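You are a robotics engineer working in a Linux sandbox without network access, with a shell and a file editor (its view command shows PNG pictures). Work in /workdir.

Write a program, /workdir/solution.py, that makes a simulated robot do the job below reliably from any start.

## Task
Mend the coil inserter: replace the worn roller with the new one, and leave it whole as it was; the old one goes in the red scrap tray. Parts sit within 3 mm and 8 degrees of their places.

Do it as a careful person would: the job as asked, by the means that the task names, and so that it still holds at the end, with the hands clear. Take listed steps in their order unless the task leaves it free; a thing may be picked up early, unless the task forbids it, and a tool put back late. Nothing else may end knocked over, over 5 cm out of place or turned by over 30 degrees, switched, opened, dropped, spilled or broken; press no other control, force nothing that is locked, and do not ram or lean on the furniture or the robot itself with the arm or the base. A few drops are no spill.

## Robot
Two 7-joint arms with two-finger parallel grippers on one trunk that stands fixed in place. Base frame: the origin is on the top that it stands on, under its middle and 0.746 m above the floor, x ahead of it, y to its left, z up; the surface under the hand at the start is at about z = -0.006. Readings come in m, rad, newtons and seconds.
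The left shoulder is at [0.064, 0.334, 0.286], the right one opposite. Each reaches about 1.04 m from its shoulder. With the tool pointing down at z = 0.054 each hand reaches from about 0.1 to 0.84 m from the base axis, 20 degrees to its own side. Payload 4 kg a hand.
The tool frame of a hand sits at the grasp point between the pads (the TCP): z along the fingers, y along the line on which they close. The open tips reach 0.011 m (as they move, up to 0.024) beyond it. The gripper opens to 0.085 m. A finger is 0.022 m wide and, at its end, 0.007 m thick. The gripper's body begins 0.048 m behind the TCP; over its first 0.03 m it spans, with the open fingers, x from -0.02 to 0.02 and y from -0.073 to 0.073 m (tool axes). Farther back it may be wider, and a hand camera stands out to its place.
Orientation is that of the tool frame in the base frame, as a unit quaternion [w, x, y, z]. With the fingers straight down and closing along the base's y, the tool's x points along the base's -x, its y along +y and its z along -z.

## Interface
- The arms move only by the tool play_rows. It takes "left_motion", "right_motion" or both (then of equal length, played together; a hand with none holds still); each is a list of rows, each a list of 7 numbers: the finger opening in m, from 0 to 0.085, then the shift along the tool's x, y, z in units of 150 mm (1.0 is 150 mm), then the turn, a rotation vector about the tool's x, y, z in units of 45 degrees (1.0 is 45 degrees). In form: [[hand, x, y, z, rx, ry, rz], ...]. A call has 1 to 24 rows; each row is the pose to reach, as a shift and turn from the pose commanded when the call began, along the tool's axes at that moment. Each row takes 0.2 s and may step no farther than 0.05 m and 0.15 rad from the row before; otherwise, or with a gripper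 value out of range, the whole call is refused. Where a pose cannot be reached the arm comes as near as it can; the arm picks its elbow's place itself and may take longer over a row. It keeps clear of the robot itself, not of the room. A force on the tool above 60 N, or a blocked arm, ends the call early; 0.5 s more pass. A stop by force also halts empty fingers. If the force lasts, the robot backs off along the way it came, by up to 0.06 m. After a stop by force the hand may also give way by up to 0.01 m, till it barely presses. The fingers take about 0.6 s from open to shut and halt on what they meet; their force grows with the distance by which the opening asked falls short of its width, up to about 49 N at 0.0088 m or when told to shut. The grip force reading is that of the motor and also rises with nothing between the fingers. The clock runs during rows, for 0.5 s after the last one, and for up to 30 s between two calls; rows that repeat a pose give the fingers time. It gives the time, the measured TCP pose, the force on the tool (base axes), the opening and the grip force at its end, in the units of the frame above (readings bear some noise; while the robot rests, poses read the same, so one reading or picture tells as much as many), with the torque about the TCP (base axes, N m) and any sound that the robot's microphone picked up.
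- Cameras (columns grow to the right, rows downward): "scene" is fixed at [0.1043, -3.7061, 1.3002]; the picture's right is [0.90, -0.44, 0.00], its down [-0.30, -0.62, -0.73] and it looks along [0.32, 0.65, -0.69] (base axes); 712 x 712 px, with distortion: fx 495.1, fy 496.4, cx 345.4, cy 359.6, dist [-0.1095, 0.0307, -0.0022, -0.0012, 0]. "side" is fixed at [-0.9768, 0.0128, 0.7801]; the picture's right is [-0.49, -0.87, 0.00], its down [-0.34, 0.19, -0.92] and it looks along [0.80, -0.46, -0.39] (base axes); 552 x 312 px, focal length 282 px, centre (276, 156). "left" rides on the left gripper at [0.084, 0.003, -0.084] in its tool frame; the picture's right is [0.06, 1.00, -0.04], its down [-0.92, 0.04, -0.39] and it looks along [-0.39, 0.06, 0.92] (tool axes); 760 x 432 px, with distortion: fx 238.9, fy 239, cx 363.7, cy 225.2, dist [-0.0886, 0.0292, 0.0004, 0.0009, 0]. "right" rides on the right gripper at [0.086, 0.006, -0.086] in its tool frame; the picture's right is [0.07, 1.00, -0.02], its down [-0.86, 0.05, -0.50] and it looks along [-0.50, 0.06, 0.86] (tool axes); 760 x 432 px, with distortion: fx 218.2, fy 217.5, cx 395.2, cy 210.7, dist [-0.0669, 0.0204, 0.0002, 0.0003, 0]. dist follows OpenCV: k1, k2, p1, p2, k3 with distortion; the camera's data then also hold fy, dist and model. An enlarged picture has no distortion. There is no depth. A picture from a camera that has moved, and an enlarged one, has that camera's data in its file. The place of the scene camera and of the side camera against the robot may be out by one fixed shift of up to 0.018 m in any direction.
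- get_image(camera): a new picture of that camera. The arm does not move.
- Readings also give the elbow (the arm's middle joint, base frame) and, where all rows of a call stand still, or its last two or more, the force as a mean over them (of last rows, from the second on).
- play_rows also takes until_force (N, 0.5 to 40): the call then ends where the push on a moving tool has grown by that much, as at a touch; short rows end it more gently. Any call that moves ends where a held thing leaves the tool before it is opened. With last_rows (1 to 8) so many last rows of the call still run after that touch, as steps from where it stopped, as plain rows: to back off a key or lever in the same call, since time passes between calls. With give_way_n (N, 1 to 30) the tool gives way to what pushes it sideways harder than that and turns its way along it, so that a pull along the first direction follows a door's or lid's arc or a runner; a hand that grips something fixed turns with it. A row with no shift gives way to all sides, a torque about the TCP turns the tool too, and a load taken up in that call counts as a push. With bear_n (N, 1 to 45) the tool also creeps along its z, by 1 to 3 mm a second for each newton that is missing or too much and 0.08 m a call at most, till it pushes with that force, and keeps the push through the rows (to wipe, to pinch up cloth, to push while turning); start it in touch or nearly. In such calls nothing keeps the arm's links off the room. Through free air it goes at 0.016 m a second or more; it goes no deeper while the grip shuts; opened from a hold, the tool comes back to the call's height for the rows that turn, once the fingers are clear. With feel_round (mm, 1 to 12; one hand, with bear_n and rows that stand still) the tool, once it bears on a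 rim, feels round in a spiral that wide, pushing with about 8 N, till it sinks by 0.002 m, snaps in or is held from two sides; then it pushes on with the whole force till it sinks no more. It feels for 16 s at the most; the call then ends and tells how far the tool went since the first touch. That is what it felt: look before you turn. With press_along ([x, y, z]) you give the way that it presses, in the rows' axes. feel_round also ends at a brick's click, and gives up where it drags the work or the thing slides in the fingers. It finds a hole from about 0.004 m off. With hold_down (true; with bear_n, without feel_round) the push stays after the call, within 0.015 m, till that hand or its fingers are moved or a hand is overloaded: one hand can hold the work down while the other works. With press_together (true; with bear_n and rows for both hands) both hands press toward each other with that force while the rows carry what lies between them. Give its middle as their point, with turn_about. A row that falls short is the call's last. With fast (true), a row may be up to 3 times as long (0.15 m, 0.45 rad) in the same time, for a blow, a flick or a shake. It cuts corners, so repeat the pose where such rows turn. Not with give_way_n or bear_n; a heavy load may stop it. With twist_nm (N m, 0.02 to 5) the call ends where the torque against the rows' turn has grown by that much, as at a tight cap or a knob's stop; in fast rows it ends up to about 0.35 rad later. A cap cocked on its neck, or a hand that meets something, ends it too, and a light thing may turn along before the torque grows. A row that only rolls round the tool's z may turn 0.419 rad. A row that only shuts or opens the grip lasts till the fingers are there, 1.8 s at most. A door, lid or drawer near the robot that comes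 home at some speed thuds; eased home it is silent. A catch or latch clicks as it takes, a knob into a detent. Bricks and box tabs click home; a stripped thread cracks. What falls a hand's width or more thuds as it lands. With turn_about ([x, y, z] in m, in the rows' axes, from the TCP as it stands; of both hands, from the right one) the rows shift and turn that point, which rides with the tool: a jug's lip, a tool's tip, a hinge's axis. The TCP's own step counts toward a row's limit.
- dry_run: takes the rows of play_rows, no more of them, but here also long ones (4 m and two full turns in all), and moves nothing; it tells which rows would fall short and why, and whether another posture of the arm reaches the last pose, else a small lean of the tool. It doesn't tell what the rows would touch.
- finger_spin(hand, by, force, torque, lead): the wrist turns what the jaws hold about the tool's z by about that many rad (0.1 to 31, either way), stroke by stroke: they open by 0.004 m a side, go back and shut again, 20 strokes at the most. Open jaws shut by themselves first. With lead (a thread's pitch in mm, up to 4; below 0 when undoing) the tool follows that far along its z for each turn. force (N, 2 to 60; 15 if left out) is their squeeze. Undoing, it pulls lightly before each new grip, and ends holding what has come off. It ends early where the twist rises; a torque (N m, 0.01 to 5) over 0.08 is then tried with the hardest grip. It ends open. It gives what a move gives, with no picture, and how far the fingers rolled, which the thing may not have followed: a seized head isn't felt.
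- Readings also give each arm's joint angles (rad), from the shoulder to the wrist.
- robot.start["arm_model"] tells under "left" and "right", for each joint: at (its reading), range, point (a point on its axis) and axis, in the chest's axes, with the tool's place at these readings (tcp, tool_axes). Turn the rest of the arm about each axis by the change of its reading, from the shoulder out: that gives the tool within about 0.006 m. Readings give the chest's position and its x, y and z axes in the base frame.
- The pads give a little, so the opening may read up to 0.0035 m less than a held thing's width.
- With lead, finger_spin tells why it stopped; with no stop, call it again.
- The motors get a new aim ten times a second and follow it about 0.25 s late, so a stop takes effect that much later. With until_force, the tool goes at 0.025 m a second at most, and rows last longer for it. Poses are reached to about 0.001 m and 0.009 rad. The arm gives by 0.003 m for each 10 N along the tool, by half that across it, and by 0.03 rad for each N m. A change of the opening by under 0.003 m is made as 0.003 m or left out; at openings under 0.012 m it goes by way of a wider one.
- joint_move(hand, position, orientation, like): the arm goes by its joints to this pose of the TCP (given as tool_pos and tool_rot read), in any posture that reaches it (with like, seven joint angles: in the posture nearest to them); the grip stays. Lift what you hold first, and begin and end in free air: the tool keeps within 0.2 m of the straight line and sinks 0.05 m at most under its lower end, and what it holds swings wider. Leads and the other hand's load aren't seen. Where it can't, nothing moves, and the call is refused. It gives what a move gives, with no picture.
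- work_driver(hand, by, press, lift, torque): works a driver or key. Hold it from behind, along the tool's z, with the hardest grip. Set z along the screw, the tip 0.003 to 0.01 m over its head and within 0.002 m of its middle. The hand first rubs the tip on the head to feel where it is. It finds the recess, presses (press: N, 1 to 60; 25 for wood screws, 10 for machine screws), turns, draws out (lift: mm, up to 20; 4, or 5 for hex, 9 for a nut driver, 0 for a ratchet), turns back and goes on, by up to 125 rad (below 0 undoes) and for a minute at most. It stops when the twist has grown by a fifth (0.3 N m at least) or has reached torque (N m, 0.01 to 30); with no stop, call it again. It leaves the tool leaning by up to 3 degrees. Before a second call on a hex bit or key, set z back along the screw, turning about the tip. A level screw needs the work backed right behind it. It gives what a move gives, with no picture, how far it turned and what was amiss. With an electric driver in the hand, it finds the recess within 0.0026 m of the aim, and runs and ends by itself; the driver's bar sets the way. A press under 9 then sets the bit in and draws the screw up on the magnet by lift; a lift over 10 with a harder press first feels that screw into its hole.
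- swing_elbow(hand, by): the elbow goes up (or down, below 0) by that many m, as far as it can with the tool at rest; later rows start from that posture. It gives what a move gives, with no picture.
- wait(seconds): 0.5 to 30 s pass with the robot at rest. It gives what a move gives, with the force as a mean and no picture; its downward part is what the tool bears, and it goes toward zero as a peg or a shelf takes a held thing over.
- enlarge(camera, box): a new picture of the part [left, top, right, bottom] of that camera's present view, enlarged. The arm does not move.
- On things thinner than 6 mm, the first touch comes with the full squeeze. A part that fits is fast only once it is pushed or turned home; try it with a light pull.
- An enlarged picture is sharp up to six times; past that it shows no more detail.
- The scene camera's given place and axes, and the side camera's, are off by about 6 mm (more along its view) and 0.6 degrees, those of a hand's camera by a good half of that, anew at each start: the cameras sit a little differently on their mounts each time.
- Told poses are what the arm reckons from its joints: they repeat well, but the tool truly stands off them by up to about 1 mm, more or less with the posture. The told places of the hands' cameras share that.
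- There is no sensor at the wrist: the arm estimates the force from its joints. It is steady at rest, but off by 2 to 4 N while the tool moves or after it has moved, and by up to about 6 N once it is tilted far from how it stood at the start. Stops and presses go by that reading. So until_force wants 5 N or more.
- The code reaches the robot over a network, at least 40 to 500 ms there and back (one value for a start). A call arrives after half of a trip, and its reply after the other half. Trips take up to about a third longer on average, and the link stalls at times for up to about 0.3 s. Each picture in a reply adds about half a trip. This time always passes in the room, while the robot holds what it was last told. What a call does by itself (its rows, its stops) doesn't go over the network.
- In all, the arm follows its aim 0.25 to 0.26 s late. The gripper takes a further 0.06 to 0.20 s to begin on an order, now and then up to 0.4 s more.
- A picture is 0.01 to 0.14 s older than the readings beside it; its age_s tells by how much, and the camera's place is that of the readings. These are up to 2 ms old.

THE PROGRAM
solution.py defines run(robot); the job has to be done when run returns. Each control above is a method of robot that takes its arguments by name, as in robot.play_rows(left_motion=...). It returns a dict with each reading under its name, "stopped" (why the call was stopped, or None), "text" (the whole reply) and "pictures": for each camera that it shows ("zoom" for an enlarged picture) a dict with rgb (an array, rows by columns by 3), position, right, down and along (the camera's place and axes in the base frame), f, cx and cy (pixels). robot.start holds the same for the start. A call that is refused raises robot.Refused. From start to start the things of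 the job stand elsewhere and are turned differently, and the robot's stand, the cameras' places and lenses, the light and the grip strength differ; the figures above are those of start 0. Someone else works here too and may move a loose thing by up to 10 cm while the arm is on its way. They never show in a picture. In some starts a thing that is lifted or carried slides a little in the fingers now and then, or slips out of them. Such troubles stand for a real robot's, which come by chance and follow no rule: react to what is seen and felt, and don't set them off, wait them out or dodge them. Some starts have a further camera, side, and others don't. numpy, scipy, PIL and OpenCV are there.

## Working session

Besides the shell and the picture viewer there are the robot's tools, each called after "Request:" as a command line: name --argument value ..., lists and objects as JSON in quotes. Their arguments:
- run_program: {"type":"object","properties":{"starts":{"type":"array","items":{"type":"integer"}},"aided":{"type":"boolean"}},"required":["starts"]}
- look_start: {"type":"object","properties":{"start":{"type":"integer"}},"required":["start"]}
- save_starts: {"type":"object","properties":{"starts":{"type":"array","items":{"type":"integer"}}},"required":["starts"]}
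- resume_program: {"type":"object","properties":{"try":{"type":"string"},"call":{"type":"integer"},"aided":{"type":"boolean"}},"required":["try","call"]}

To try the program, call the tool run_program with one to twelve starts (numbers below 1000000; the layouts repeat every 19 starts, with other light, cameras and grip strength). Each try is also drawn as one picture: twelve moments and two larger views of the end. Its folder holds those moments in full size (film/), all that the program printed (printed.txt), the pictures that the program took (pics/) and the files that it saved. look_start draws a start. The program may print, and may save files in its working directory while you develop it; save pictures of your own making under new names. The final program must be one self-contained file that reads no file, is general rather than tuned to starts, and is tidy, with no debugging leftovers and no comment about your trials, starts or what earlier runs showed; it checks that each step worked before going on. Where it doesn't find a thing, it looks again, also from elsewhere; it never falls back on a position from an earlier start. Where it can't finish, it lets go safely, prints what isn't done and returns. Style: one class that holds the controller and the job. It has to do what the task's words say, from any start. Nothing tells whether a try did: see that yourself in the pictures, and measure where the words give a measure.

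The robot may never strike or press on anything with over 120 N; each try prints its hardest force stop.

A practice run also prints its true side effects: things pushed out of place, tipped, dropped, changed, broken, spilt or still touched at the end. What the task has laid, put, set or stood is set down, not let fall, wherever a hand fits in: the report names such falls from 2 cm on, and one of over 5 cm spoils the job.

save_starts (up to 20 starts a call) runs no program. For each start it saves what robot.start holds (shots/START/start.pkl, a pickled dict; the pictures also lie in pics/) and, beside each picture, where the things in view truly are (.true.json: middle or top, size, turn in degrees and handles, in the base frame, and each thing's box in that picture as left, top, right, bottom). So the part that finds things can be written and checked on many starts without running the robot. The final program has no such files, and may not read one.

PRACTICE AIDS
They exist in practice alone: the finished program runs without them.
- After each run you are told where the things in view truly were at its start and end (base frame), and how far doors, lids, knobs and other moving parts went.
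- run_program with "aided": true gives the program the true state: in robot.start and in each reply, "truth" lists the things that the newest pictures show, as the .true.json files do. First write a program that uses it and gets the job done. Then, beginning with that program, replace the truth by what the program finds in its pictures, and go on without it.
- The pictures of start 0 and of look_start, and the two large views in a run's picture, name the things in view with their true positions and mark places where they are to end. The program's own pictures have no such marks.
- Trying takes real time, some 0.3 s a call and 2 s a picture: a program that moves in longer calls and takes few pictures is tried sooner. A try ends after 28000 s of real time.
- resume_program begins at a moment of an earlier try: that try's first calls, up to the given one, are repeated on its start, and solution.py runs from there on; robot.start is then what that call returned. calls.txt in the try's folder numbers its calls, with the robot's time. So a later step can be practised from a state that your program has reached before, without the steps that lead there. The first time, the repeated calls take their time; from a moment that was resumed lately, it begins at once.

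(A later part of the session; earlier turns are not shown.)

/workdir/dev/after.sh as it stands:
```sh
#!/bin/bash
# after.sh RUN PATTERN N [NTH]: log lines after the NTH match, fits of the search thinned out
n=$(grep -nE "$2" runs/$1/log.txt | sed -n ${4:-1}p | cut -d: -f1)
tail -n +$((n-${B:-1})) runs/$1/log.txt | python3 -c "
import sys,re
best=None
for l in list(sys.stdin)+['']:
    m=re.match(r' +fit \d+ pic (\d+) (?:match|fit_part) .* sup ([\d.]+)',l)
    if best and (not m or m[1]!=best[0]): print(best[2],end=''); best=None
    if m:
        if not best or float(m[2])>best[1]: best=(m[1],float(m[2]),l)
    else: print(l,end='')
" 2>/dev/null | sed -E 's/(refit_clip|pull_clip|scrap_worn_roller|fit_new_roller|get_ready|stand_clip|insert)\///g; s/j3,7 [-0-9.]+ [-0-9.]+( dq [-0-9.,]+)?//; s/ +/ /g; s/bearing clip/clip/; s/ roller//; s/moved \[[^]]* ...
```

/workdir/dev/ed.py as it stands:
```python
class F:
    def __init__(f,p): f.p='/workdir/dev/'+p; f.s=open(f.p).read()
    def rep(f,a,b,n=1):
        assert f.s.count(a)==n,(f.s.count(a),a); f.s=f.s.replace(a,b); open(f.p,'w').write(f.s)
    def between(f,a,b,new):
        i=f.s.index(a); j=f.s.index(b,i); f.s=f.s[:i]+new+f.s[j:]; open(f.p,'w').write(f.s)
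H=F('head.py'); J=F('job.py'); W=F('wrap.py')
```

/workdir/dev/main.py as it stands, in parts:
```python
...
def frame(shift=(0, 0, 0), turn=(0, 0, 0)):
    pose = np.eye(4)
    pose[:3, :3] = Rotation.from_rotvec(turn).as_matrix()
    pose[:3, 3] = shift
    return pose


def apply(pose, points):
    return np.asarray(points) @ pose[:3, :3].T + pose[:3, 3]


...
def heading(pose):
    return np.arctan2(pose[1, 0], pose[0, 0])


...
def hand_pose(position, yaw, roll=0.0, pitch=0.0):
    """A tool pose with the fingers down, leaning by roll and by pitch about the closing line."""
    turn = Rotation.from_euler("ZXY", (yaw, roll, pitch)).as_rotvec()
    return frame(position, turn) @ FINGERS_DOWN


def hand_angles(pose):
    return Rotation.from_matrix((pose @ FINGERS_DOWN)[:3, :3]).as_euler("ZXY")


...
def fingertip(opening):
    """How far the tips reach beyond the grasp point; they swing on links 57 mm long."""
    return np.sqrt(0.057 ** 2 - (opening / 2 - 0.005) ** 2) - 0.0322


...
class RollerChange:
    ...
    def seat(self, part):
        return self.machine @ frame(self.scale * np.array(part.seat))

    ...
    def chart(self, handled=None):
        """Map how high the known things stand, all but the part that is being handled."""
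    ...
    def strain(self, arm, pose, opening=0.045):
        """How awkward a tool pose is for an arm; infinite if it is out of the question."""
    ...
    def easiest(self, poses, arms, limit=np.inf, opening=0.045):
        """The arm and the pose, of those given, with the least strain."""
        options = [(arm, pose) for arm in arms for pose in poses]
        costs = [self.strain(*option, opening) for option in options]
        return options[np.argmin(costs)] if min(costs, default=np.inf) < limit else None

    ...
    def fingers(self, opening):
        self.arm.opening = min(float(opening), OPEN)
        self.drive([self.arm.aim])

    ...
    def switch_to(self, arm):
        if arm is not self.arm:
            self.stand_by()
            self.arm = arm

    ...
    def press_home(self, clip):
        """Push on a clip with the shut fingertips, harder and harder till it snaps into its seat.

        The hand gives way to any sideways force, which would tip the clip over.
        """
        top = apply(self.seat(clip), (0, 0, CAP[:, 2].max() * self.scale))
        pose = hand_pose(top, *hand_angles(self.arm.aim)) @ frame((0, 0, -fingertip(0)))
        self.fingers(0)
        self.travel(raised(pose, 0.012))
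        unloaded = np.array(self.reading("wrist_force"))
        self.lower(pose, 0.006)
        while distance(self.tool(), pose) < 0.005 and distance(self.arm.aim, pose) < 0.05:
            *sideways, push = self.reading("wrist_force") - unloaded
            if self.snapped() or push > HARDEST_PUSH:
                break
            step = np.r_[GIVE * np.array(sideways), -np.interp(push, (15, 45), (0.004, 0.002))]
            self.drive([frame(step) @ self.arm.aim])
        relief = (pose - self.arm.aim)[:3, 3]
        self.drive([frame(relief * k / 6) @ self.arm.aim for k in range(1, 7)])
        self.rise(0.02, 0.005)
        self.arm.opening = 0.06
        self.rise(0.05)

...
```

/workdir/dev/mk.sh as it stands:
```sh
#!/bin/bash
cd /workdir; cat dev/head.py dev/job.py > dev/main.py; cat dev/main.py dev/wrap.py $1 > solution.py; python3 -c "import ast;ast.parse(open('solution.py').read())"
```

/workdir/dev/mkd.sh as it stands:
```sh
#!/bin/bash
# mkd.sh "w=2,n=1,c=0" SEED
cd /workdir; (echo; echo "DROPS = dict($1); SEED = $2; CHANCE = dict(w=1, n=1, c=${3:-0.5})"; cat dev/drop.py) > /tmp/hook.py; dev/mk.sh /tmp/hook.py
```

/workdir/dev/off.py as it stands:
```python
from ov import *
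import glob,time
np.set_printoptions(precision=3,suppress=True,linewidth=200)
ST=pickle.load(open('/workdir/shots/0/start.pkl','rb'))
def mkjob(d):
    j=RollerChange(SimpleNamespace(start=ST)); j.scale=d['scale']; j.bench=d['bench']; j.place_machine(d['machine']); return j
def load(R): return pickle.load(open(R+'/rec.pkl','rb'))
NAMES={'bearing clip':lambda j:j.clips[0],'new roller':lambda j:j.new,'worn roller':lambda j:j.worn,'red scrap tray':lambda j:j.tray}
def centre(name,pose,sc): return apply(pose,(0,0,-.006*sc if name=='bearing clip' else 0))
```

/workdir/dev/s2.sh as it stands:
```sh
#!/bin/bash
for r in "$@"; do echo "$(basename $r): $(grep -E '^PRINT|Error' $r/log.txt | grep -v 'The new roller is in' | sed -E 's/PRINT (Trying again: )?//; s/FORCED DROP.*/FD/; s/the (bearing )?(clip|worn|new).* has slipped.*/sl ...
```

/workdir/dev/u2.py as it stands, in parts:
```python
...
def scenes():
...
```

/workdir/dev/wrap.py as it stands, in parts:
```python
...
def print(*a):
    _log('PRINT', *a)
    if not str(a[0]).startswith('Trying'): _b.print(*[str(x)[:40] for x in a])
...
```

Request:
run_program --starts '[97,90,91,99,100,101,102,103,104,105,106,107]' --aided true

```text
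start 97: the program ran to its end; ended at 375 s after 237 calls; force stops 0; side effects: none; picture: runs/023_start97/film.png
truly, at the start (base frame, m): new roller middle [0.105, -0.115, 0.009], turned 73.0 degrees; bearing clip middle [0.327, -0.08, 0.073], turned -45.0 degrees; bearing clip middle [0.439, -0.193, 0.073], turned -45.0 degrees; worn roller middle [0.383, -0.136, 0.054], turned -45.0 degrees; scrap tray top [0.46, -0.345, -0.004], turned -64.0 degrees; roller leaflet middle [0.538, 0.048, 0.123], turned -47.0 degrees; red scrap tray middle [0.46, -0.345, 0.007], turned -64.0 degrees
truly, at the end (base frame, m): new roller middle [0.384, -0.137, 0.054], turned 135.0 degrees; bearing clip middle [0.327, -0.08, 0.073], turned -45.0 degrees; bearing clip middle [0.439, -0.193, 0.073], turned -45.0 degrees; worn roller middle [0.459, -0.342, 0.013], turned 26.0 degrees; scrap tray top [0.461, -0.345, -0.004], turned -64.0 degrees; disc binding leaflet middle [0.189, 0.432, 0.123], turned -45.0 degrees; green binding disc middle [0.137, 0.148, 0.011], turned 45.0 degrees; red binding disc middle [0.11, 0.122, 0.011], turned 45.0 degrees; blue binding disc middle [0.083, 0.095, 0.011], turned 45.0 degrees; roller leaflet middle [0.538, 0.048, 0.123], turned -47.0 degrees
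The new roller is in, both clips are hom

start 90: the program ran to its end; ended at 260 s after 167 calls; force stops 0; side effects: none; picture: runs/023_start90/film.png
truly, at the start (base frame, m): new roller middle [0.18, 0.016, 0.017], turned -67.0 degrees; bearing clip middle [0.289, 0.028, 0.086], turned -85.0 degrees; bearing clip middle [0.304, -0.144, 0.086], turned -85.0 degrees; worn roller middle [0.297, -0.058, 0.066], turned -85.0 degrees; scrap tray top [0.256, -0.239, 0.003], turned -99.0 degrees; banded greyboard pack middle [0.564, -0.472, 0.026], turned -103.0 degrees; banded greyboard pack middle [0.564, -0.468, 0.008], turned -100.0 degrees; roller leaflet middle [0.55, -0.085, 0.142], turned -84.0 degrees; red scrap tray middle [0.256, -0.239, 0.012], turned -99.0 degrees; window handle middle [0.696, 0.101, 0.735], turned to 0.0 degrees (shut 0.0, open 90.0)
truly, at the end (base frame, m): new roller middle [0.297, -0.057, 0.066], turned -85.0 degrees; bearing clip middle [0.289, 0.028, 0.086], turned -85.0 degrees; bearing clip middle [0.304, -0.144, 0.086], turned -86.0 degrees; worn roller middle [0.257, -0.241, 0.02], turned -9.0 degrees; scrap tray top [0.256, -0.24, 0.003], turned -99.0 degrees; punched pocket notebook middle [0.207, 0.642, 0.052], turned 5.0 degrees
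truly, parts that move: window handle turns from 0 (shut) to 90 (open) degrees: 0 at the start, 0 to 0 on the way, 0 at the end
The new roller is in, both clips are hom

start 91: the program ran to its end; ended at 338 s after 204 calls; force stops 0; side effects: none; picture: runs/023_start91/film.png
truly, at the start (base frame, m): new roller middle [0.231, -0.288, 0.014], turned -71.0 degrees; bearing clip middle [0.315, -0.164, 0.083], turned -87.0 degrees; bearing clip middle [0.325, -0.336, 0.083], turned -87.0 degrees; worn roller middle [0.32, -0.25, 0.063], turned -87.0 degrees; scrap tray top [0.268, -0.452, 0.0], turned -88.0 degrees; roller leaflet middle [0.546, -0.291, 0.121], turned -85.0 degrees; red scrap tray middle [0.268, -0.452, 0.01], turned -88.0 degrees; green binding disc middle [0.333, 0.126, 0.017], turned 3.0 degrees; red binding disc middle [0.29, 0.124, 0.017], turned 3.0 degrees; banded greyboard pack middle [0.571, -0.725, 0.021], turned -99.0 degrees; blue binding disc middle [0.247, 0.122, 0.017], turned 3.0 degrees; window handle middle [0.724, -0.102, 0.732], turned to 0.0 degrees (shut 0.0, open 90.0)
truly, at the end (base frame, m): new roller middle [0.321, -0.251, 0.063], turned -87.0 degrees; bearing clip middle [0.315, -0.164, 0.083], turned -87.0 degrees; bearing clip middle [0.325, -0.336, 0.083], turned -86.0 degrees; worn roller middle [0.271, -0.453, 0.018], turned -179.0 degrees; scrap tray top [0.268, -0.452, 0.0], turned -88.0 degrees; punched pocket notebook middle [0.25, 0.452, 0.052], turned 3.0 degrees; red scrap tray middle [0.268, -0.452, 0.01], turned -88.0 degrees
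truly, parts that move: window handle turns from 0 (shut) to 90 (open) degrees: 0 at the start, 0 to 0 on the way, 0 at the end
The new roller is in, both clips are hom

start 99: the program ran to its end; ended at 382 s after 217 calls; force stops 0; side effects: none; picture: runs/023_start99/film.png
truly, at the start (base frame, m): new roller middle [0.241, 0.007, 0.014], turned -99.0 degrees; bearing clip middle [0.328, 0.035, 0.081], turned -80.0 degrees; bearing clip middle [0.358, -0.129, 0.081], turned -80.0 degrees; worn roller middle [0.343, -0.047, 0.061], turned -80.0 degrees; scrap tray top [0.338, -0.303, 0.001], turned -77.0 degrees; roller leaflet middle [0.602, 0.009, 0.137], turned -79.0 degrees; red scrap tray middle [0.338, -0.303, 0.011], turned -77.0 degrees; green binding disc middle [0.304, 0.327, 0.016], turned 10.0 degrees
truly, at the end (base frame, m): new roller middle [0.344, -0.048, 0.061], turned -80.0 degrees; bearing clip middle [0.328, 0.035, 0.081], turned 101.0 degrees; bearing clip middle [0.358, -0.129, 0.081], turned -80.0 degrees; worn roller middle [0.337, -0.303, 0.018], turned -167.0 degrees; scrap tray top [0.338, -0.303, 0.001], turned -77.0 degrees; punched pocket notebook middle [0.187, 0.641, 0.048], turned 10.0 degrees; yellow binding disc middle [0.188, 0.306, 0.016], turned 10.0 degrees; blue binding disc middle [0.227, 0.313, 0.016], turned 10.0 degrees; red binding disc middle [0.265, 0.32, 0.016], turned 10.0 degrees; green binding disc middle [0.304, 0.327, 0.016], turned 10.0 degrees
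The new roller is in, both clips are hom

start 100: the program ran to its end; ended at 303 s after 188 calls; force stops 0; side effects: none; picture: runs/023_start100/film.png
truly, at the start (base frame, m): new roller middle [0.427, 0.1, 0.016], turned 128.0 degrees; bearing clip middle [0.353, -0.042, 0.08], turned -97.0 degrees; bearing clip middle [0.334, -0.198, 0.08], turned -97.0 degrees; worn roller middle [0.343, -0.12, 0.061], turned -97.0 degrees; scrap tray top [0.274, -0.301, 0.003], turned -91.0 degrees; banded greyboard pack middle [0.487, -0.589, 0.027], turned -110.0 degrees; banded greyboard pack middle [0.488, -0.586, 0.009], turned -106.0 degrees; roller leaflet middle [0.588, -0.179, 0.129], turned -98.0 degrees; red scrap tray middle [0.274, -0.301, 0.013], turned -91.0 degrees; green binding disc middle [0.421, 0.249, 0.021], turned -7.0 degrees; red binding disc middle [0.378, 0.254, 0.021], turned -7.0 degrees
truly, at the end (base frame, m): new roller middle [0.343, -0.119, 0.061], turned 83.0 degrees; bearing clip middle [0.353, -0.042, 0.08], turned -97.0 degrees; bearing clip middle [0.334, -0.198, 0.08], turned -97.0 degrees; worn roller middle [0.273, -0.304, 0.02], turned 179.0 degrees; scrap tray top [0.274, -0.301, 0.003], turned -91.0 degrees; punched pocket notebook middle [0.397, 0.583, 0.056], turned -7.0 degrees
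The new roller is in, both clips are hom

start 101: the program ran to its end; ended at 266 s after 162 calls; force stops 0; side effects: none; picture: runs/023_start101/film.png
truly, at the start (base frame, m): new roller middle [0.401, 0.199, 0.016], turned -23.0 degrees; bearing clip middle [0.331, 0.021, 0.081], turned -87.0 degrees; bearing clip middle [0.341, -0.14, 0.081], turned -87.0 degrees; worn roller middle [0.336, -0.059, 0.062], turned -87.0 degrees; scrap tray top [0.287, -0.222, 0.003], turned -93.0 degrees; green binding disc middle [0.339, 0.316, 0.018], turned 3.0 degrees; roller leaflet middle [0.564, -0.09, 0.133], turned -88.0 degrees; red binding disc middle [0.301, 0.314, 0.018], turned 3.0 degrees; blue binding disc middle [0.263, 0.311, 0.018], turned 3.0 degrees; red scrap tray middle [0.287, -0.222, 0.014], turned -93.0 degrees; yellow binding disc middle [0.226, 0.31, 0.018], turned 3.0 degrees; disc binding leaflet middle [0.565, 0.496, 0.133], turned -87.0 degrees; banded greyboard pack middle [0.551, -0.488, 0.027], turned -87.0 degrees
truly, at the end (base frame, m): new roller middle [0.335, -0.06, 0.062], turned -87.0 degrees; bearing clip middle [0.331, 0.021, 0.081], turned -86.0 degrees; bearing clip middle [0.341, -0.14, 0.081], turned -86.0 degrees; worn roller middle [0.286, -0.219, 0.02], turned -4.0 degrees; scrap tray top [0.287, -0.222, 0.003], turned -93.0 degrees; punched pocket notebook middle [0.262, 0.642, 0.048], turned 3.0 degrees
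The new roller is in, both clips are hom

start 102: the program ran to its end; ended at 371 s after 212 calls; force stops 0; side effects: none; picture: runs/023_start102/film.png
truly, at the start (base frame, m): new roller middle [0.253, 0.011, 0.013], turned -79.0 degrees; bearing clip middle [0.346, 0.02, 0.077], turned -88.0 degrees; bearing clip middle [0.352, -0.141, 0.077], turned -88.0 degrees; worn roller middle [0.349, -0.06, 0.058], turned -88.0 degrees; scrap tray top [0.301, -0.284, -0.001], turned -75.0 degrees; roller leaflet middle [0.567, 0.025, 0.135], turned -91.0 degrees; red scrap tray middle [0.301, -0.284, 0.009], turned -75.0 degrees; banded greyboard pack middle [0.582, -0.53, 0.023], turned -131.0 degrees; banded greyboard pack middle [0.584, -0.527, 0.005], turned -127.0 degrees; green binding disc middle [0.36, 0.315, 0.015], turned 2.0 degrees
truly, at the end (base frame, m): new roller middle [0.349, -0.06, 0.058], turned -88.0 degrees; bearing clip middle [0.346, 0.02, 0.077], turned -88.0 degrees; bearing clip middle [0.352, -0.141, 0.077], turned -88.0 degrees; worn roller middle [0.3, -0.288, 0.016], turned -166.0 degrees; scrap tray top [0.301, -0.284, -0.001], turned -75.0 degrees; punched pocket notebook middle [0.289, 0.643, 0.046], turned 2.0 degrees; blue binding disc middle [0.284, 0.312, 0.015], turned 2.0 degrees
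The new roller is in, both clips are hom

start 103: the program ran to its end; ended at 317 s after 178 calls; force stops 0; side effects: none; picture: runs/023_start103/film.png
truly, at the start (base frame, m): new roller middle [0.166, 0.07, 0.017], turned -34.0 degrees; bearing clip middle [0.363, 0.023, 0.088], turned -88.0 degrees; bearing clip middle [0.37, -0.154, 0.088], turned -88.0 degrees; worn roller middle [0.366, -0.065, 0.067], turned -88.0 degrees; scrap tray top [0.378, -0.306, 0.002], turned -116.0 degrees; roller leaflet middle [0.579, 0.044, 0.129], turned -85.0 degrees; red scrap tray middle [0.378, -0.306, 0.011], turned -116.0 degrees; red binding disc middle [0.342, 0.31, 0.018], turned 2.0 degrees; green binding disc middle [0.382, 0.311, 0.018], turned 2.0 degrees; blue binding disc middle [0.301, 0.308, 0.018], turned 2.0 degrees; yellow binding disc middle [0.261, 0.306, 0.018], turned 2.0 degrees
truly, at the end (base frame, m): new roller middle [0.366, -0.064, 0.067], turned 92.0 degrees; bearing clip middle [0.37, -0.154, 0.088], turned -88.0 degrees; worn roller middle [0.379, -0.307, 0.02], turned -26.0 degrees; scrap tray top [0.378, -0.306, 0.002], turned -116.0 degrees; punched pocket notebook middle [0.308, 0.638, 0.051], turned 2.0 degrees
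The new roller is in, both clips are hom

start 104: the program ran to its end; ended at 269 s after 156 calls; force stops 0; side effects: none; picture: runs/023_start104/film.png
truly, at the start (base frame, m): new roller middle [0.287, 0.124, 0.02], turned 14.0 degrees; bearing clip middle [0.341, 0.029, 0.082], turned -76.0 degrees; bearing clip middle [0.381, -0.137, 0.082], turned -76.0 degrees; worn roller middle [0.361, -0.054, 0.062], turned -76.0 degrees; scrap tray top [0.331, -0.251, -0.001], turned 96.0 degrees; roller leaflet middle [0.602, 0.029, 0.121], turned -77.0 degrees; red scrap tray middle [0.331, -0.251, 0.009], turned 96.0 degrees; green binding disc middle [0.302, 0.317, 0.016], turned 14.0 degrees; red binding disc middle [0.262, 0.307, 0.016], turned 14.0 degrees; blue binding disc middle [0.223, 0.298, 0.016], turned 14.0 degrees; yellow binding disc middle [0.184, 0.288, 0.016], turned 14.0 degrees
truly, at the end (base frame, m): new roller middle [0.361, -0.054, 0.062], turned 104.0 degrees; bearing clip middle [0.341, 0.029, 0.082], turned -76.0 degrees; bearing clip middle [0.381, -0.137, 0.082], turned -76.0 degrees; worn roller middle [0.331, -0.247, 0.017], turned 6.0 degrees; scrap tray top [0.331, -0.251, -0.001], turned 96.0 degrees; punched pocket notebook middle [0.164, 0.624, 0.049], turned 14.0 degrees; yellow binding disc middle [0.184, 0.288, 0.016], turned 14.0 degrees; blue binding disc middle [0.223, 0.298, 0.016], turned 14.0 degrees; red binding disc middle [0.262, 0.307, 0.016], turned 14.0 degrees
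The new roller is in, both clips are hom

start 105: the program ran to its end; ended at 260 s after 157 calls; force stops 0; side effects: none; picture: runs/023_start105/film.png
truly, at the start (base frame, m): new roller middle [0.151, 0.045, 0.017], turned 40.0 degrees; bearing clip middle [0.245, -0.019, 0.076], turned -50.0 degrees; bearing clip middle [0.348, -0.143, 0.076], turned -50.0 degrees; worn roller middle [0.297, -0.081, 0.057], turned -50.0 degrees; scrap tray top [0.373, -0.256, -0.002], turned -70.0 degrees; roller leaflet middle [0.435, 0.111, 0.129], turned -51.0 degrees; red scrap tray middle [0.373, -0.256, 0.008], turned -70.0 degrees; banded greyboard pack middle [0.747, -0.255, 0.019], turned -51.0 degrees; window handle middle [0.532, 0.278, 0.731], turned to 0.0 degrees (shut 0.0, open 90.0); banded greyboard pack middle [0.744, -0.252, 0.002], turned -48.0 degrees
truly, at the end (base frame, m): new roller middle [0.297, -0.081, 0.057], turned -50.0 degrees; bearing clip middle [0.245, -0.019, 0.076], turned -50.0 degrees; bearing clip middle [0.348, -0.143, 0.076], turned -50.0 degrees; worn roller middle [0.376, -0.262, 0.015], turned 20.0 degrees; scrap tray top [0.374, -0.256, -0.002], turned -70.0 degrees; roller leaflet middle [0.435, 0.111, 0.129], turned -51.0 degrees; disc binding leaflet middle [0.152, 0.502, 0.129], turned -50.0 degrees; green binding disc middle [0.079, 0.225, 0.014], turned 40.0 degrees; red binding disc middle [0.048, 0.2, 0.014], turned 40.0 degrees; blue binding disc middle [0.018, 0.174, 0.014], turned 40.0 degrees; window handle middle [0.532, 0.278, 0.731], turned to 0.0 degrees (shut 0.0, open 90.0)
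truly, parts that move: window handle turns from 0 (shut) to 90 (open) degrees: 0 at the start, 0 to 0 on the way, 0 at the end
The new roller is in, both clips are hom

start 106: the program ran to its end; ended at 267 s after 170 calls; force stops 0; side effects: none; picture: runs/023_start106/film.png
truly, at the start (base frame, m): new roller middle [0.206, 0.227, 0.012], turned 17.0 degrees; bearing clip middle [0.293, 0.05, 0.076], turned -77.0 degrees; bearing clip middle [0.33, -0.106, 0.076], turned -77.0 degrees; worn roller middle [0.311, -0.028, 0.057], turned -77.0 degrees; scrap tray top [0.365, -0.227, -0.001], turned -95.0 degrees; red scrap tray middle [0.365, -0.227, 0.009], turned -95.0 degrees; roller leaflet middle [0.567, 0.032, 0.13], turned -77.0 degrees; banded greyboard pack middle [0.648, -0.445, 0.021], turned -57.0 degrees; banded greyboard pack middle [0.646, -0.442, 0.004], turned -53.0 degrees; green binding disc middle [0.25, 0.343, 0.013], turned 13.0 degrees; red binding disc middle [0.214, 0.334, 0.013], turned 13.0 degrees; blue binding disc middle [0.177, 0.325, 0.013], turned 13.0 degrees
truly, at the end (base frame, m): new roller middle [0.312, -0.029, 0.057], turned 103.0 degrees; bearing clip middle [0.293, 0.05, 0.076], turned -77.0 degrees; bearing clip middle [0.33, -0.106, 0.076], turned -77.0 degrees; worn roller middle [0.365, -0.225, 0.015], turned -5.0 degrees; scrap tray top [0.366, -0.227, -0.001], turned -95.0 degrees; punched pocket notebook middle [0.12, 0.651, 0.044], turned 13.0 degrees; disc binding leaflet middle [0.444, 0.557, 0.13], turned -77.0 degrees; blue binding disc middle [0.177, 0.325, 0.013], turned 13.0 degrees; red binding disc middle [0.214, 0.334, 0.013], turned 13.0 degrees; yellow binding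 disc middle [0.141, 0.317, 0.013], turned 13.0 degrees; green binding disc middle [0.25, 0.343, 0.013], turned 13.0 degrees
The new roller is in, both clips are hom

start 107: the program ran to its end; ended at 265 s after 156 calls; force stops 0; side effects: none; picture: runs/023_start107/film.png
truly, at the start (base frame, m): new roller middle [0.345, 0.143, 0.017], turned 163.0 degrees; bearing clip middle [0.339, -0.058, 0.082], turned -89.0 degrees; bearing clip middle [0.342, -0.22, 0.082], turned -89.0 degrees; worn roller middle [0.34, -0.139, 0.063], turned -89.0 degrees; scrap tray top [0.328, -0.379, 0.004], turned -96.0 degrees; red scrap tray middle [0.328, -0.379, 0.014], turned -96.0 degrees; roller leaflet middle [0.588, -0.062, 0.136], turned -90.0 degrees; banded greyboard pack middle [0.58, -0.633, 0.025], turned -67.0 degrees; banded greyboard pack middle [0.578, -0.629, 0.008], turned -64.0 degrees; green binding disc middle [0.359, 0.237, 0.019], turned 1.0 degrees; red binding disc middle [0.321, 0.236, 0.019], turned 1.0 degrees
truly, at the end (base frame, m): new roller middle [0.341, -0.138, 0.063], turned 91.0 degrees; bearing clip middle [0.339, -0.058, 0.082], turned -89.0 degrees; bearing clip middle [0.342, -0.22, 0.082], turned -89.0 degrees; worn roller middle [0.326, -0.379, 0.021], turned 174.0 degrees; scrap tray top [0.328, -0.379, 0.004], turned -96.0 degrees; punched pocket notebook middle [0.297, 0.566, 0.049], turned 1.0 degrees; red scrap tray middle [0.328, -0.379, 0.014], turned -96.0 degrees
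The new roller is in, both clips are hom
```

```bash
cd /workdir; dev/s2.sh runs/023*; for r in 107 104; do grep -E "pic .* new roller" runs/023_start$r/log.txt | awk '{print $4}' | uniq | tr '\n' ' '; echo; done; grep -h "heard" runs/023*/log.txt | sed -E "s/^[0-9]+ [0-9]+s ([a-z_\/]+) .*'heard': ('[^']*').*/\1 \2/" | sort | uniq -c
```

```text
023_start100:  something is in the way of the new roller;
023_start101: 
023_start102:  something is in the way of the new roller; the new roller is not where it was; the clip doesn't snap in;
023_start103: 
023_start104: 
023_start105: 
023_start106: 
023_start107: 
023_start90: 
023_start91:  the clip doesn't snap in;
023_start97:  slip-new; the bearing clip is not where it was; the fingers missed the bearing clip;
023_start99:  the fingers missed the bearing clip;
8 9 26 27 29 30 
8 9 26 27 29 30 
     24 pull_clip/clear_clip/park_clip/take/lift/rise 'pop'
     24 refit_clip/press_home 'snap'
```

```bash
cd /workdir; python3 dev/ov.py 2 runs/023_start107 p26 p30 runs/023_start104 p26 p29; B=24 W=120 dev/after.sh 023_start91 "snap in" 20;  B=22 W=120 dev/after.sh 023_start102 "snap in" 18
```

```text
 INHAND clip [0.6 -0.4 24.9] -86.0 0
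 fit 178 pic 46 fit_part clip sup 0.85 vis 1.00 [0.327 -0.3351 0.1382] 0.5deg ERR [0. 0.9 1.2]
158 278s bring_down/travel r [0.3258, -0.332, 0.126] [-87 0 -10] F [1 0 2] w 0.0364 g41 
159 280s bring_down/lower r [0.3255, -0.3319, 0.1093] [-87 0 -10] F [0 1 2] w 0.0364 g41 {'stopped': 'TOUCH'}
160 281s release/fingers r [0.3267, -0.3323, 0.109] [-87 0 -10] F [0 0 0] w 0.0452 g0 
161 282s release/rise r [0.3258, -0.3323, 0.1389] [-87 0 -10] F [2 -2 -2] w 0.0452 g0 
162 284s release/rise r [0.3262, -0.3316, 0.1894] [-87 0 -10] F [1 0 0] w 0.0604 g0 
 TRUTH clip [0.325, -0.336, 0.084] -86.0 0
 fit 180 pic 47 fit_part clip sup 0.66 vis 1.00 [0.3259 -0.3331 0.093 ] 1.8deg ERR [0.9 2.8 3. ]
164 285s press_home/fingers r [0.3261, -0.3318, 0.1887] [-87 0 -10] F [0 0 0] w 0.0 g32 
165 286s press_home/travel r [0.3258, -0.3309, 0.1343] [-87 0 -10] F [0 -1 0] w 0.0 g32 
166 289s press_home/lower r [0.3258, -0.3301, 0.1232] [-87 0 -10] F [1 -1 2] w 0.0 g30 {'stopped': 'TOUCH'}
167 290s press_home r [0.326, -0.3285, 0.1219] [-87 0 -9] F [-1 2 9] w 0.0 g31 
168 291s press_home r [0.3258, -0.328, 0.1217] [-87 0 -10] F [-3 -2 20] w 0.0 g31 
169 292s press_home r [0.3258, -0.3281, 0.1216] [-87 0 -10] F [-4 -1 28] w 0.0 g31 
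170 292s press_home r [0.3257, -0.3281, 0.1216] [-87 1 -10] F [-2 -3 36] w 0.0 g32 
171 293s press_home r [0.3256, -0.3281, 0.1215] [-87 1 -10] F [-2 -3 44] w 0.0 g31 
172 294s press_home r [0.3256, -0.3283, 0.1215] [-87 1 -10] F [-3 -1 49] w 0.0 g31 
173 295s press_home r [0.3255, -0.3282, 0.1214] [-87 1 -10] F [-2 -3 54] w 0.0 g30 
174 297s press_home r [0.3255, -0.3303, 0.1232] [-87 0 -10] F [1 0 1] w 0.0 g31 
135 257s release/fingers l [0.3447, 0.0196, 0.1032] [92 0 -9] F [1 -1 0] w 0.042 g0 
136 258s release/rise l [0.3454, 0.0191, 0.1333] [92 0 -9] F [1 -1 -2] w 0.042 g0 
137 260s release/rise l [0.3444, 0.0196, 0.183] [92 0 -9] F [-1 0 1] w 0.0599 g0 
 TRUTH clip [0.345, 0.021, 0.079] -88.0 0
 fit 142 pic 40 fit_part clip sup 0.98 vis 1.00 [0.3439 0.02 0.0855] 2.0deg ERR [-1.1 -0.8 0.8]
139 262s press_home/fingers l [0.3445, 0.0191, 0.1828] [92 0 -9] F [-1 0 2] w 0.0 g30 
140 264s press_home/travel l [0.3443, 0.0178, 0.1249] [92 0 -9] F [0 1 0] w 0.0 g32 
141 266s press_home/lower l [0.3442, 0.017, 0.116] [92 0 -9] F [1 -2 4] w 0.0 g29 {'stopped': 'TOUCH'}
142 268s press_home/lower l [0.3444, 0.0167, 0.1158] [92 0 -9] F [1 1 2] w 0.0 g29 {'stopped': 'TOUCH'}
143 269s press_home l [0.3449, 0.0155, 0.1148] [92 0 -8] F [-1 -2 8] w 0.0 g29 
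144 271s press_home l [0.3449, 0.0151, 0.1143] [92 0 -8] F [-2 -1 14] w 0.0 g29 
145 272s press_home l [0.3449, 0.0148, 0.1142] [92 0 -9] F [-3 3 24] w 0.0 g29 
146 273s press_home l [0.3448, 0.0149, 0.1142] [92 0 -9] F [-2 3 30] w 0.0 g29 
147 274s press_home l [0.3447, 0.015, 0.1141] [92 -1 -9] F [-2 4 36] w 0.0 g29 
148 275s press_home l [0.3447, 0.0151, 0.1141] [92 -1 -9] F [-1 4 40] w 0.0 g29 
149 276s press_home l [0.3446, 0.0153, 0.114] [92 -1 -8] F [-2 3 46] w 0.0 g29 
150 277s press_home l [0.3446, 0.0153, 0.1141] [92 -1 -8] F [-1 4 49] w 0.0 g29 
151 278s press_home l [0.3445, 0.0155, 0.114] [92 -1 -8] F [-1 3 52] w 0.0 g29 
```

View /workdir/pics/v1.png

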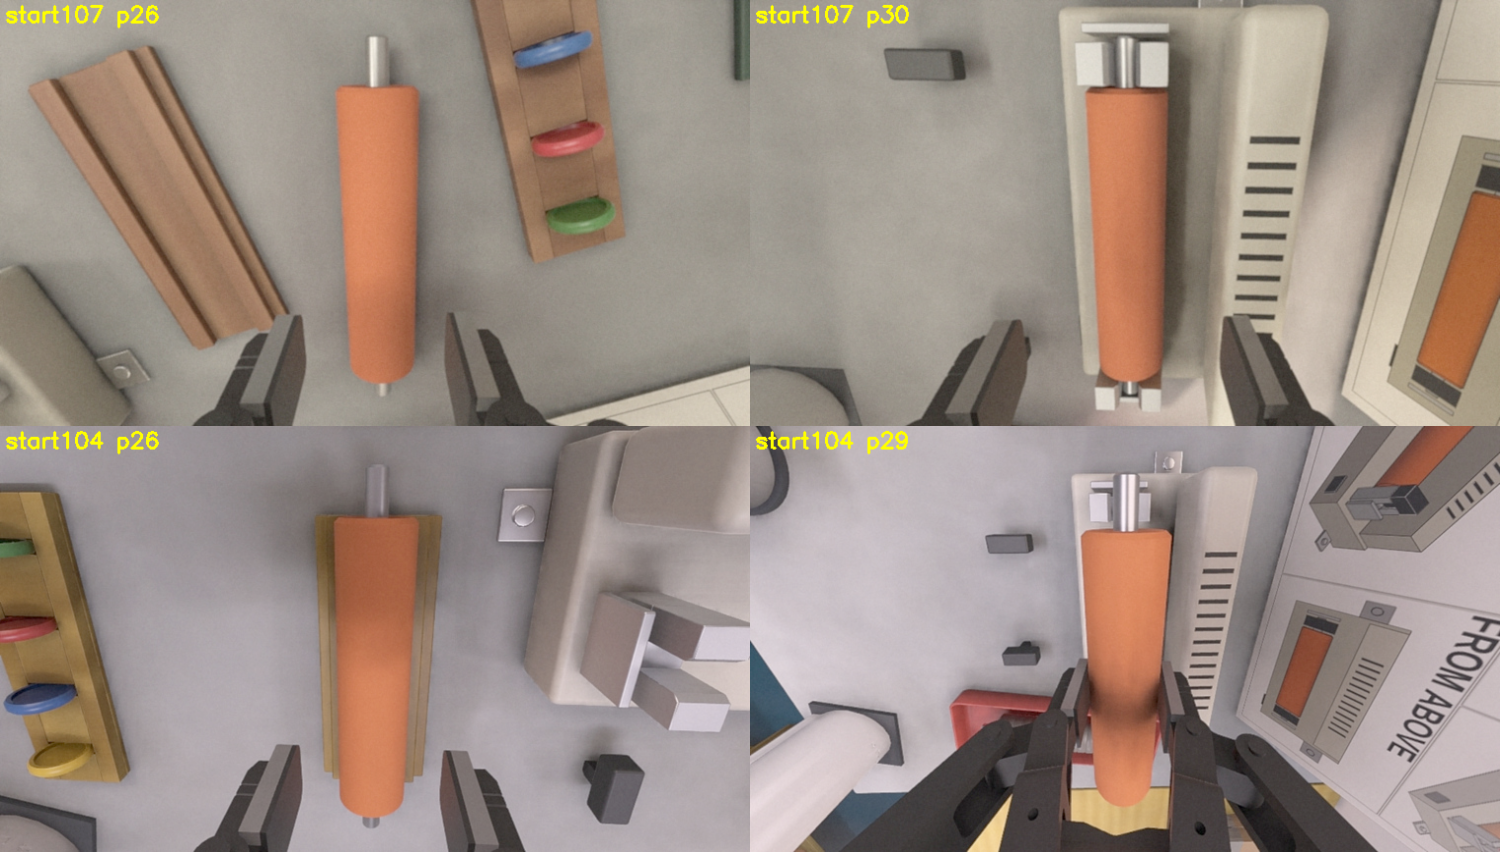

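```bash
cd /workdir/dev; cat > /tmp/e.py <<'E'
from ed import *
J.rep('''        pose = hand_pose(top, *hand_angles(self.arm.aim)) @ frame((0, 0, -fingertip(0)))
        self.fingers(0)
''','''        poses = [hand_pose(top + (0, 0, fingertip(0)), heading(self.machine) + yaw)
                 for yaw in (0, np.pi)]
        choice = self.easiest(poses, [self.arm]) or self.easiest(poses, self.arms)
        if choice is None:
            raise LookupError("no hand can press straight down on the clip")
        arm, pose = choice
        self.switch_to(arm)
        self.fingers(0)
''')
E
PYTHONPATH=. python3 /tmp/e.py; ./mk.sh; cat > w4.py <<'E'
from u2 import *
for L,j in scenes():
    s=''
    for c in j.clips:
        j.chart(c); top=apply(j.seat(c),(0,0,.008)); poses=[hand_pose(top+(0,0,fingertip(0)),heading(j.machine)+y) for y in (0,np.pi)]
        s+=' | '+' '.join('%.2f'%min(j.strain(a,p) for p in poses) for a in j.arms)
    print(L,s,end='    ')
E
python3 w4.py
```

```text
4  | 0.04 0.10 | 0.04 0.10    2  | 0.05 0.10 | 0.05 0.10    15  | 0.04 0.10 | inf 0.10    14  | 0.04 0.10 | 0.04 0.10    12  | 0.03 0.10 | 0.04 0.10    11  | 0.04 0.10 | 0.04 0.10    10  | 0.05 0.10 | 0.05 0.10    9  | 0.04 0.10 | 0.04 0.10    8  | 0.03 0.10 | 0.04 0.10    7  | 0.03 0.10 | 0.04 0.10    6  | 0.03 0.10 | 0.04 0.10    5  | 0.03 0.10 | 0.03 0.10    3  | 0.03 0.10 | 0.04 0.10    1  | 0.03 0.10 | 0.04 0.10    0  | 0.05 0.10 | 0.05 0.10    18  | 0.05 0.10 | 0.05 0.10    17  | 0.04 0.10 | 0.04 0.10    16  | 0.03 0.10 | 0.03 0.10    13  | 0.04 0.10 | 0.04 0.10    
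```

```bash
cd /workdir; dev/mkd.sh "w=0,n=0,c=3" 11 0.7; awk 'length>100{print FILENAME": "FNR": "$0}' dev/head.py dev/job.py; python3 -m pyflakes dev/main.py 2>&1 | head; python3 - <<'E'
import re,ast
s=open('/workdir/dev/main.py').read(); t=ast.parse(s)
names=[n.name for n in ast.walk(t) if isinstance(n,ast.FunctionDef)]+[x.id for n in t.body if isinstance(n,ast.Assign) for x in n.targets]+[a.asname or a.name for n in t.body if isinstance(n,(ast.Import,ast.ImportFrom)) for a in n.names]
print([n for n in names if len(re.findall(r'\b'+n+r'\b',s))<2])
E
```

```text
dev/job.py: 241:         load = load * np.c_[np.resize((1, 0.8, 1, 0.6, 1, 0.4, 0.2), len(load)), np.ones((len(load), 2))]
dev/job.py: 307:         self.drive([here @ frame(shift * k / 4, turn * k / 4) for k in (1, 2, 3)] + rows[passed::-1])
dev/job.py: 546:                  scan(view, (*centre[:2], self.bench + height), radius, part.tint, part.detector, 30)
dev/job.py: 608:                 _, found = max(((one, self.match(part, view, one.pose, 0.008, 0.012)) for one in fits),
python3.13: No module named pyflakes
['__init__']
```

Request:
run_program --starts '[108,109,110,111,112,113,114,115]' --aided true

```text
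start 108: the program ran to its end; ended at 355 s after 209 calls; force stops 0; side effects: none; picture: runs/024_start108/film.png
truly, at the start (base frame, m): new roller middle [0.252, 0.069, 0.015], turned -163.0 degrees; bearing clip middle [0.311, 0.033, 0.083], turned -76.0 degrees; bearing clip middle [0.351, -0.133, 0.083], turned -76.0 degrees; worn roller middle [0.331, -0.05, 0.063], turned -76.0 degrees; scrap tray top [0.332, -0.297, 0.001], turned -91.0 degrees; roller leaflet middle [0.579, -0.091, 0.129], turned -79.0 degrees; red scrap tray middle [0.332, -0.297, 0.01], turned -91.0 degrees; green binding disc middle [0.276, 0.323, 0.018], turned 14.0 degrees; red binding disc middle [0.234, 0.313, 0.018], turned 14.0 degrees; banded greyboard pack middle [0.63, -0.478, 0.024], turned -64.0 degrees; banded greyboard pack middle [0.628, -0.475, 0.006], turned -60.0 degrees; blue binding disc middle [0.192, 0.302, 0.018], turned 14.0 degrees; yellow binding disc middle [0.15, 0.292, 0.018], turned 14.0 degrees
truly, at the end (base frame, m): new roller middle [0.331, -0.05, 0.063], turned -76.0 degrees; bearing clip middle [0.311, 0.033, 0.083], turned -76.0 degrees; bearing clip middle [0.351, -0.133, 0.083], turned -76.0 degrees; worn roller middle [0.333, -0.301, 0.018], turned -1.0 degrees; scrap tray top [0.332, -0.297, 0.001], turned -91.0 degrees; punched pocket notebook middle [0.135, 0.628, 0.053], turned 14.0 degrees; disc binding leaflet middle [0.459, 0.537, 0.129], turned -76.0 degrees; blue binding disc middle [0.192, 0.302, 0.018], turned 14.0 degrees; red binding disc middle [0.234, 0.313, 0.018], turned 14.0 degrees; green binding disc middle [0.276, 0.323, 0.018], turned 14.0 degrees
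The new roller is in, both clips are hom

start 109: the program ran to its end; ended at 610 s after 345 calls; force stops 0; side effects: none; picture: runs/024_start109/film.png
truly, at the start (base frame, m): new roller middle [0.18, 0.016, 0.017], turned -67.0 degrees; bearing clip middle [0.289, 0.028, 0.086], turned -85.0 degrees; bearing clip middle [0.304, -0.144, 0.086], turned -85.0 degrees; worn roller middle [0.297, -0.058, 0.066], turned -85.0 degrees; scrap tray top [0.256, -0.239, 0.003], turned -99.0 degrees; roller leaflet middle [0.55, -0.085, 0.142], turned -84.0 degrees; red scrap tray middle [0.256, -0.239, 0.012], turned -99.0 degrees; banded greyboard pack middle [0.564, -0.472, 0.026], turned -103.0 degrees; green binding disc middle [0.296, 0.318, 0.019], turned 5.0 degrees
truly, at the end (base frame, m): new roller middle [0.297, -0.058, 0.066], turned -85.0 degrees; bearing clip middle [0.289, 0.028, 0.086], turned -85.0 degrees; bearing clip middle [0.304, -0.144, 0.086], turned -85.0 degrees; worn roller middle [0.256, -0.244, 0.02], turned -9.0 degrees; scrap tray top [0.256, -0.24, 0.003], turned -99.0 degrees; punched pocket notebook middle [0.207, 0.642, 0.052], turned 5.0 degrees; yellow binding disc middle [0.174, 0.309, 0.019], turned 5.0 degrees; blue binding disc middle [0.215, 0.312, 0.019], turned 5.0 degrees; red binding disc middle [0.256, 0.314, 0.019], turned 5.0 degrees; green binding disc middle [0.296, 0.318, 0.019], turned 5.0 degrees
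The new roller is in, both clips are hom

start 110: the program ran to its end; ended at 451 s after 255 calls; force stops 0; side effects: none; picture: runs/024_start110/film.png
truly, at the start (base frame, m): new roller middle [0.231, -0.288, 0.014], turned -71.0 degrees; bearing clip middle [0.315, -0.164, 0.083], turned -87.0 degrees; bearing clip middle [0.325, -0.336, 0.083], turned -87.0 degrees; worn roller middle [0.32, -0.25, 0.063], turned -87.0 degrees; scrap tray top [0.268, -0.452, 0.0], turned -88.0 degrees; banded greyboard pack middle [0.571, -0.725, 0.021], turned -99.0 degrees; banded greyboard pack middle [0.572, -0.721, 0.004], turned -95.0 degrees; roller leaflet middle [0.546, -0.291, 0.121], turned -85.0 degrees; red scrap tray middle [0.268, -0.452, 0.01], turned -88.0 degrees; green binding disc middle [0.333, 0.126, 0.017], turned 3.0 degrees; red binding disc middle [0.29, 0.124, 0.017], turned 3.0 degrees; window handle middle [0.724, -0.102, 0.732], turned to 0.0 degrees (shut 0.0, open 90.0)
truly, at the end (base frame, m): new roller middle [0.32, -0.25, 0.063], turned -87.0 degrees; bearing clip middle [0.315, -0.164, 0.083], turned -87.0 degrees; bearing clip middle [0.325, -0.336, 0.083], turned 93.0 degrees; worn roller middle [0.267, -0.451, 0.018], turned -178.0 degrees; scrap tray top [0.268, -0.452, 0.0], turned -88.0 degrees; punched pocket notebook middle [0.25, 0.452, 0.052], turned 3.0 degrees; red scrap tray middle [0.268, -0.452, 0.01], turned -88.0 degrees
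truly, parts that move: window handle turns from 0 (shut) to 90 (open) degrees: 0 at the start, 0 to 0 on the way, 0 at the end
The new roller is in, both clips are hom

start 111: the program ran to its end; ended at 514 s after 317 calls; force stops 0; side effects: none; picture: runs/024_start111/film.png
truly, at the start (base frame, m): new roller middle [0.236, -0.04, 0.013], turned -128.0 degrees; bearing clip middle [0.365, -0.016, 0.076], turned -95.0 degrees; bearing clip middle [0.349, -0.174, 0.076], turned -95.0 degrees; worn roller middle [0.357, -0.095, 0.057], turned -95.0 degrees; scrap tray top [0.34, -0.278, 0.0], turned -127.0 degrees; roller leaflet middle [0.589, -0.123, 0.123], turned -97.0 degrees; red scrap tray middle [0.34, -0.278, 0.009], turned -127.0 degrees; green binding disc middle [0.423, 0.276, 0.016], turned -5.0 degrees; red binding disc middle [0.382, 0.279, 0.016], turned -5.0 degrees; blue binding disc middle [0.341, 0.283, 0.016], turned -5.0 degrees
truly, at the end (base frame, m): new roller middle [0.356, -0.096, 0.057], turned -95.0 degrees; bearing clip middle [0.365, -0.016, 0.076], turned -96.0 degrees; bearing clip middle [0.349, -0.174, 0.076], turned 84.0 degrees; worn roller middle [0.342, -0.276, 0.016], turned 142.0 degrees; scrap tray top [0.34, -0.278, 0.0], turned -127.0 degrees; punched pocket notebook middle [0.393, 0.609, 0.049], turned -5.0 degrees
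The new roller is in, both clips are hom

start 112: the program ran to its end; ended at 624 s after 287 calls; force stops 0; side effects: none; picture: runs/024_start112/film.png
truly, at the start (base frame, m): new roller middle [0.288, 0.157, 0.015], turned -153.0 degrees; bearing clip middle [0.331, -0.012, 0.079], turned -81.0 degrees; bearing clip middle [0.355, -0.17, 0.079], turned -81.0 degrees; worn roller middle [0.343, -0.091, 0.06], turned -81.0 degrees; scrap tray top [0.307, -0.344, 0.002], turned -85.0 degrees; roller leaflet middle [0.586, -0.053, 0.131], turned -81.0 degrees; red scrap tray middle [0.307, -0.344, 0.013], turned -85.0 degrees; window handle middle [0.731, 0.093, 0.735], turned to 0.0 degrees (shut 0.0, open 90.0)
truly, at the end (base frame, m): new roller middle [0.343, -0.091, 0.06], turned -81.0 degrees; bearing clip middle [0.331, -0.012, 0.079], turned -82.0 degrees; bearing clip middle [0.355, -0.17, 0.079], turned -81.0 degrees; worn roller middle [0.306, -0.344, 0.019], turned 5.0 degrees; scrap tray top [0.307, -0.344, 0.002], turned -85.0 degrees; punched pocket notebook middle [0.207, 0.601, 0.055], turned 9.0 degrees; red scrap tray middle [0.307, -0.344, 0.013], turned -85.0 degrees
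truly, parts that move: window handle turns from 0 (shut) to 90 (open) degrees: 0 at the start, 0 to 0 on the way, 0 at the end
The new roller is in, both clips are hom

start 113: the program ran to its end; ended at 346 s after 198 calls; force stops 0; side effects: none; picture: runs/024_start113/film.png
truly, at the start (base frame, m): new roller middle [0.148, 0.069, 0.018], turned 39.0 degrees; bearing clip middle [0.242, 0.003, 0.076], turned -51.0 degrees; bearing clip middle [0.341, -0.12, 0.076], turned -51.0 degrees; worn roller middle [0.291, -0.058, 0.057], turned -51.0 degrees; scrap tray top [0.413, -0.184, 0.0], turned -52.0 degrees; roller leaflet middle [0.494, 0.095, 0.128], turned -49.0 degrees; red scrap tray middle [0.413, -0.184, 0.01], turned -52.0 degrees; banded greyboard pack middle [0.76, -0.337, 0.022], turned -59.0 degrees; banded greyboard pack middle [0.758, -0.333, 0.004], turned -56.0 degrees
truly, at the end (base frame, m): new roller middle [0.292, -0.059, 0.057], turned -51.0 degrees; bearing clip middle [-0.082, -0.16, 0.009], turned -126.0 degrees; bearing clip middle [0.246, -0.169, 0.009], turned -51.0 degrees; worn roller middle [0.411, -0.182, 0.016], turned 38.0 degrees; scrap tray top [0.413, -0.184, 0.0], turned -52.0 degrees; roller leaflet middle [0.494, 0.095, 0.128], turned -49.0 degrees; green binding disc middle [0.077, 0.251, 0.015], turned 39.0 degrees; disc binding leaflet middle [0.156, 0.526, 0.128], turned -51.0 degrees; red binding disc middle [0.047, 0.226, 0.015], turned 39.0 degrees; blue binding disc middle [0.016, 0.201, 0.015], turned 39.0 degrees
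truly, parts that move: window handle turns from 0 (shut) to 90 (open) degrees: 0 at the start, 0 to 0 on the way, 0 at the end
Stopped: it went wrong too often. Not do refit the first clip; refit the second c

start 114: the program ran to its end; ended at 1412 s after 657 calls; force stops 0; side effects: none; picture: runs/024_start114/film.png
truly, at the start (base frame, m): new roller middle [0.176, -0.231, 0.011], turned 147.0 degrees; bearing clip middle [0.248, -0.077, 0.074], turned -57.0 degrees; bearing clip middle [0.335, -0.21, 0.074], turned -57.0 degrees; worn roller middle [0.291, -0.143, 0.055], turned -57.0 degrees; scrap tray top [0.365, -0.34, -0.002], turned -49.0 degrees; roller leaflet middle [0.437, 0.075, 0.119], turned -61.0 degrees; red scrap tray middle [0.365, -0.34, 0.007], turned -49.0 degrees; window handle middle [0.566, 0.186, 0.73], turned to 0.0 degrees (shut 0.0, open 90.0)
truly, at the end (base frame, m): new roller middle [0.292, -0.143, 0.055], turned 123.0 degrees; bearing clip middle [0.248, -0.077, 0.074], turned -57.0 degrees; bearing clip middle [0.335, -0.21, 0.074], turned 123.0 degrees; worn roller middle [0.365, -0.341, 0.014], turned -139.0 degrees; scrap tray top [0.365, -0.34, -0.002], turned -49.0 degrees; disc binding leaflet middle [0.214, 0.452, 0.119], turned -57.0 degrees; roller leaflet middle [0.437, 0.075, 0.119], turned -61.0 degrees; green binding disc middle [0.106, 0.183, 0.012], turned 33.0 degrees; red binding disc middle [0.075, 0.163, 0.012], turned 33.0 degrees; blue binding disc middle [0.044, 0.143, 0.012], turned 33.0 degrees
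truly, parts that move: window handle turns from 0 (shut) to 90 (open) degrees: 0 at the start, 0 to 0 on the way, 0 at the end
The new roller is in, both clips are hom

start 115: the program ran to its end; ended at 497 s after 280 calls; force stops 0; side effects: none; picture: runs/024_start115/film.png
truly, at the start (base frame, m): new roller middle [0.319, 0.153, 0.013], turned 16.0 degrees; bearing clip middle [0.343, -0.039, 0.081], turned -95.0 degrees; bearing clip middle [0.329, -0.208, 0.081], turned -95.0 degrees; worn roller middle [0.336, -0.124, 0.061], turned -95.0 degrees; scrap tray top [0.267, -0.337, -0.001], turned -117.0 degrees; roller leaflet middle [0.583, -0.225, 0.118], turned -94.0 degrees; banded greyboard pack middle [0.528, -0.635, 0.021], turned -115.0 degrees; banded greyboard pack middle [0.529, -0.632, 0.003], turned -111.0 degrees; red scrap tray middle [0.267, -0.337, 0.008], turned -117.0 degrees; green binding disc middle [0.395, 0.248, 0.015], turned -5.0 degrees; red binding disc middle [0.355, 0.251, 0.015], turned -5.0 degrees
truly, at the end (base frame, m): new roller middle [0.336, -0.124, 0.061], turned 86.0 degrees; bearing clip middle [0.343, -0.039, 0.081], turned -95.0 degrees; bearing clip middle [0.329, -0.208, 0.081], turned 86.0 degrees; worn roller middle [0.268, -0.339, 0.016], turned -27.0 degrees; scrap tray top [0.267, -0.338, -0.001], turned -117.0 degrees; punched pocket notebook middle [0.361, 0.581, 0.047], turned -5.0 degrees; red scrap tray middle [0.267, -0.338, 0.008], turned -117.0 degrees
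The new roller is in, both clips are hom
```

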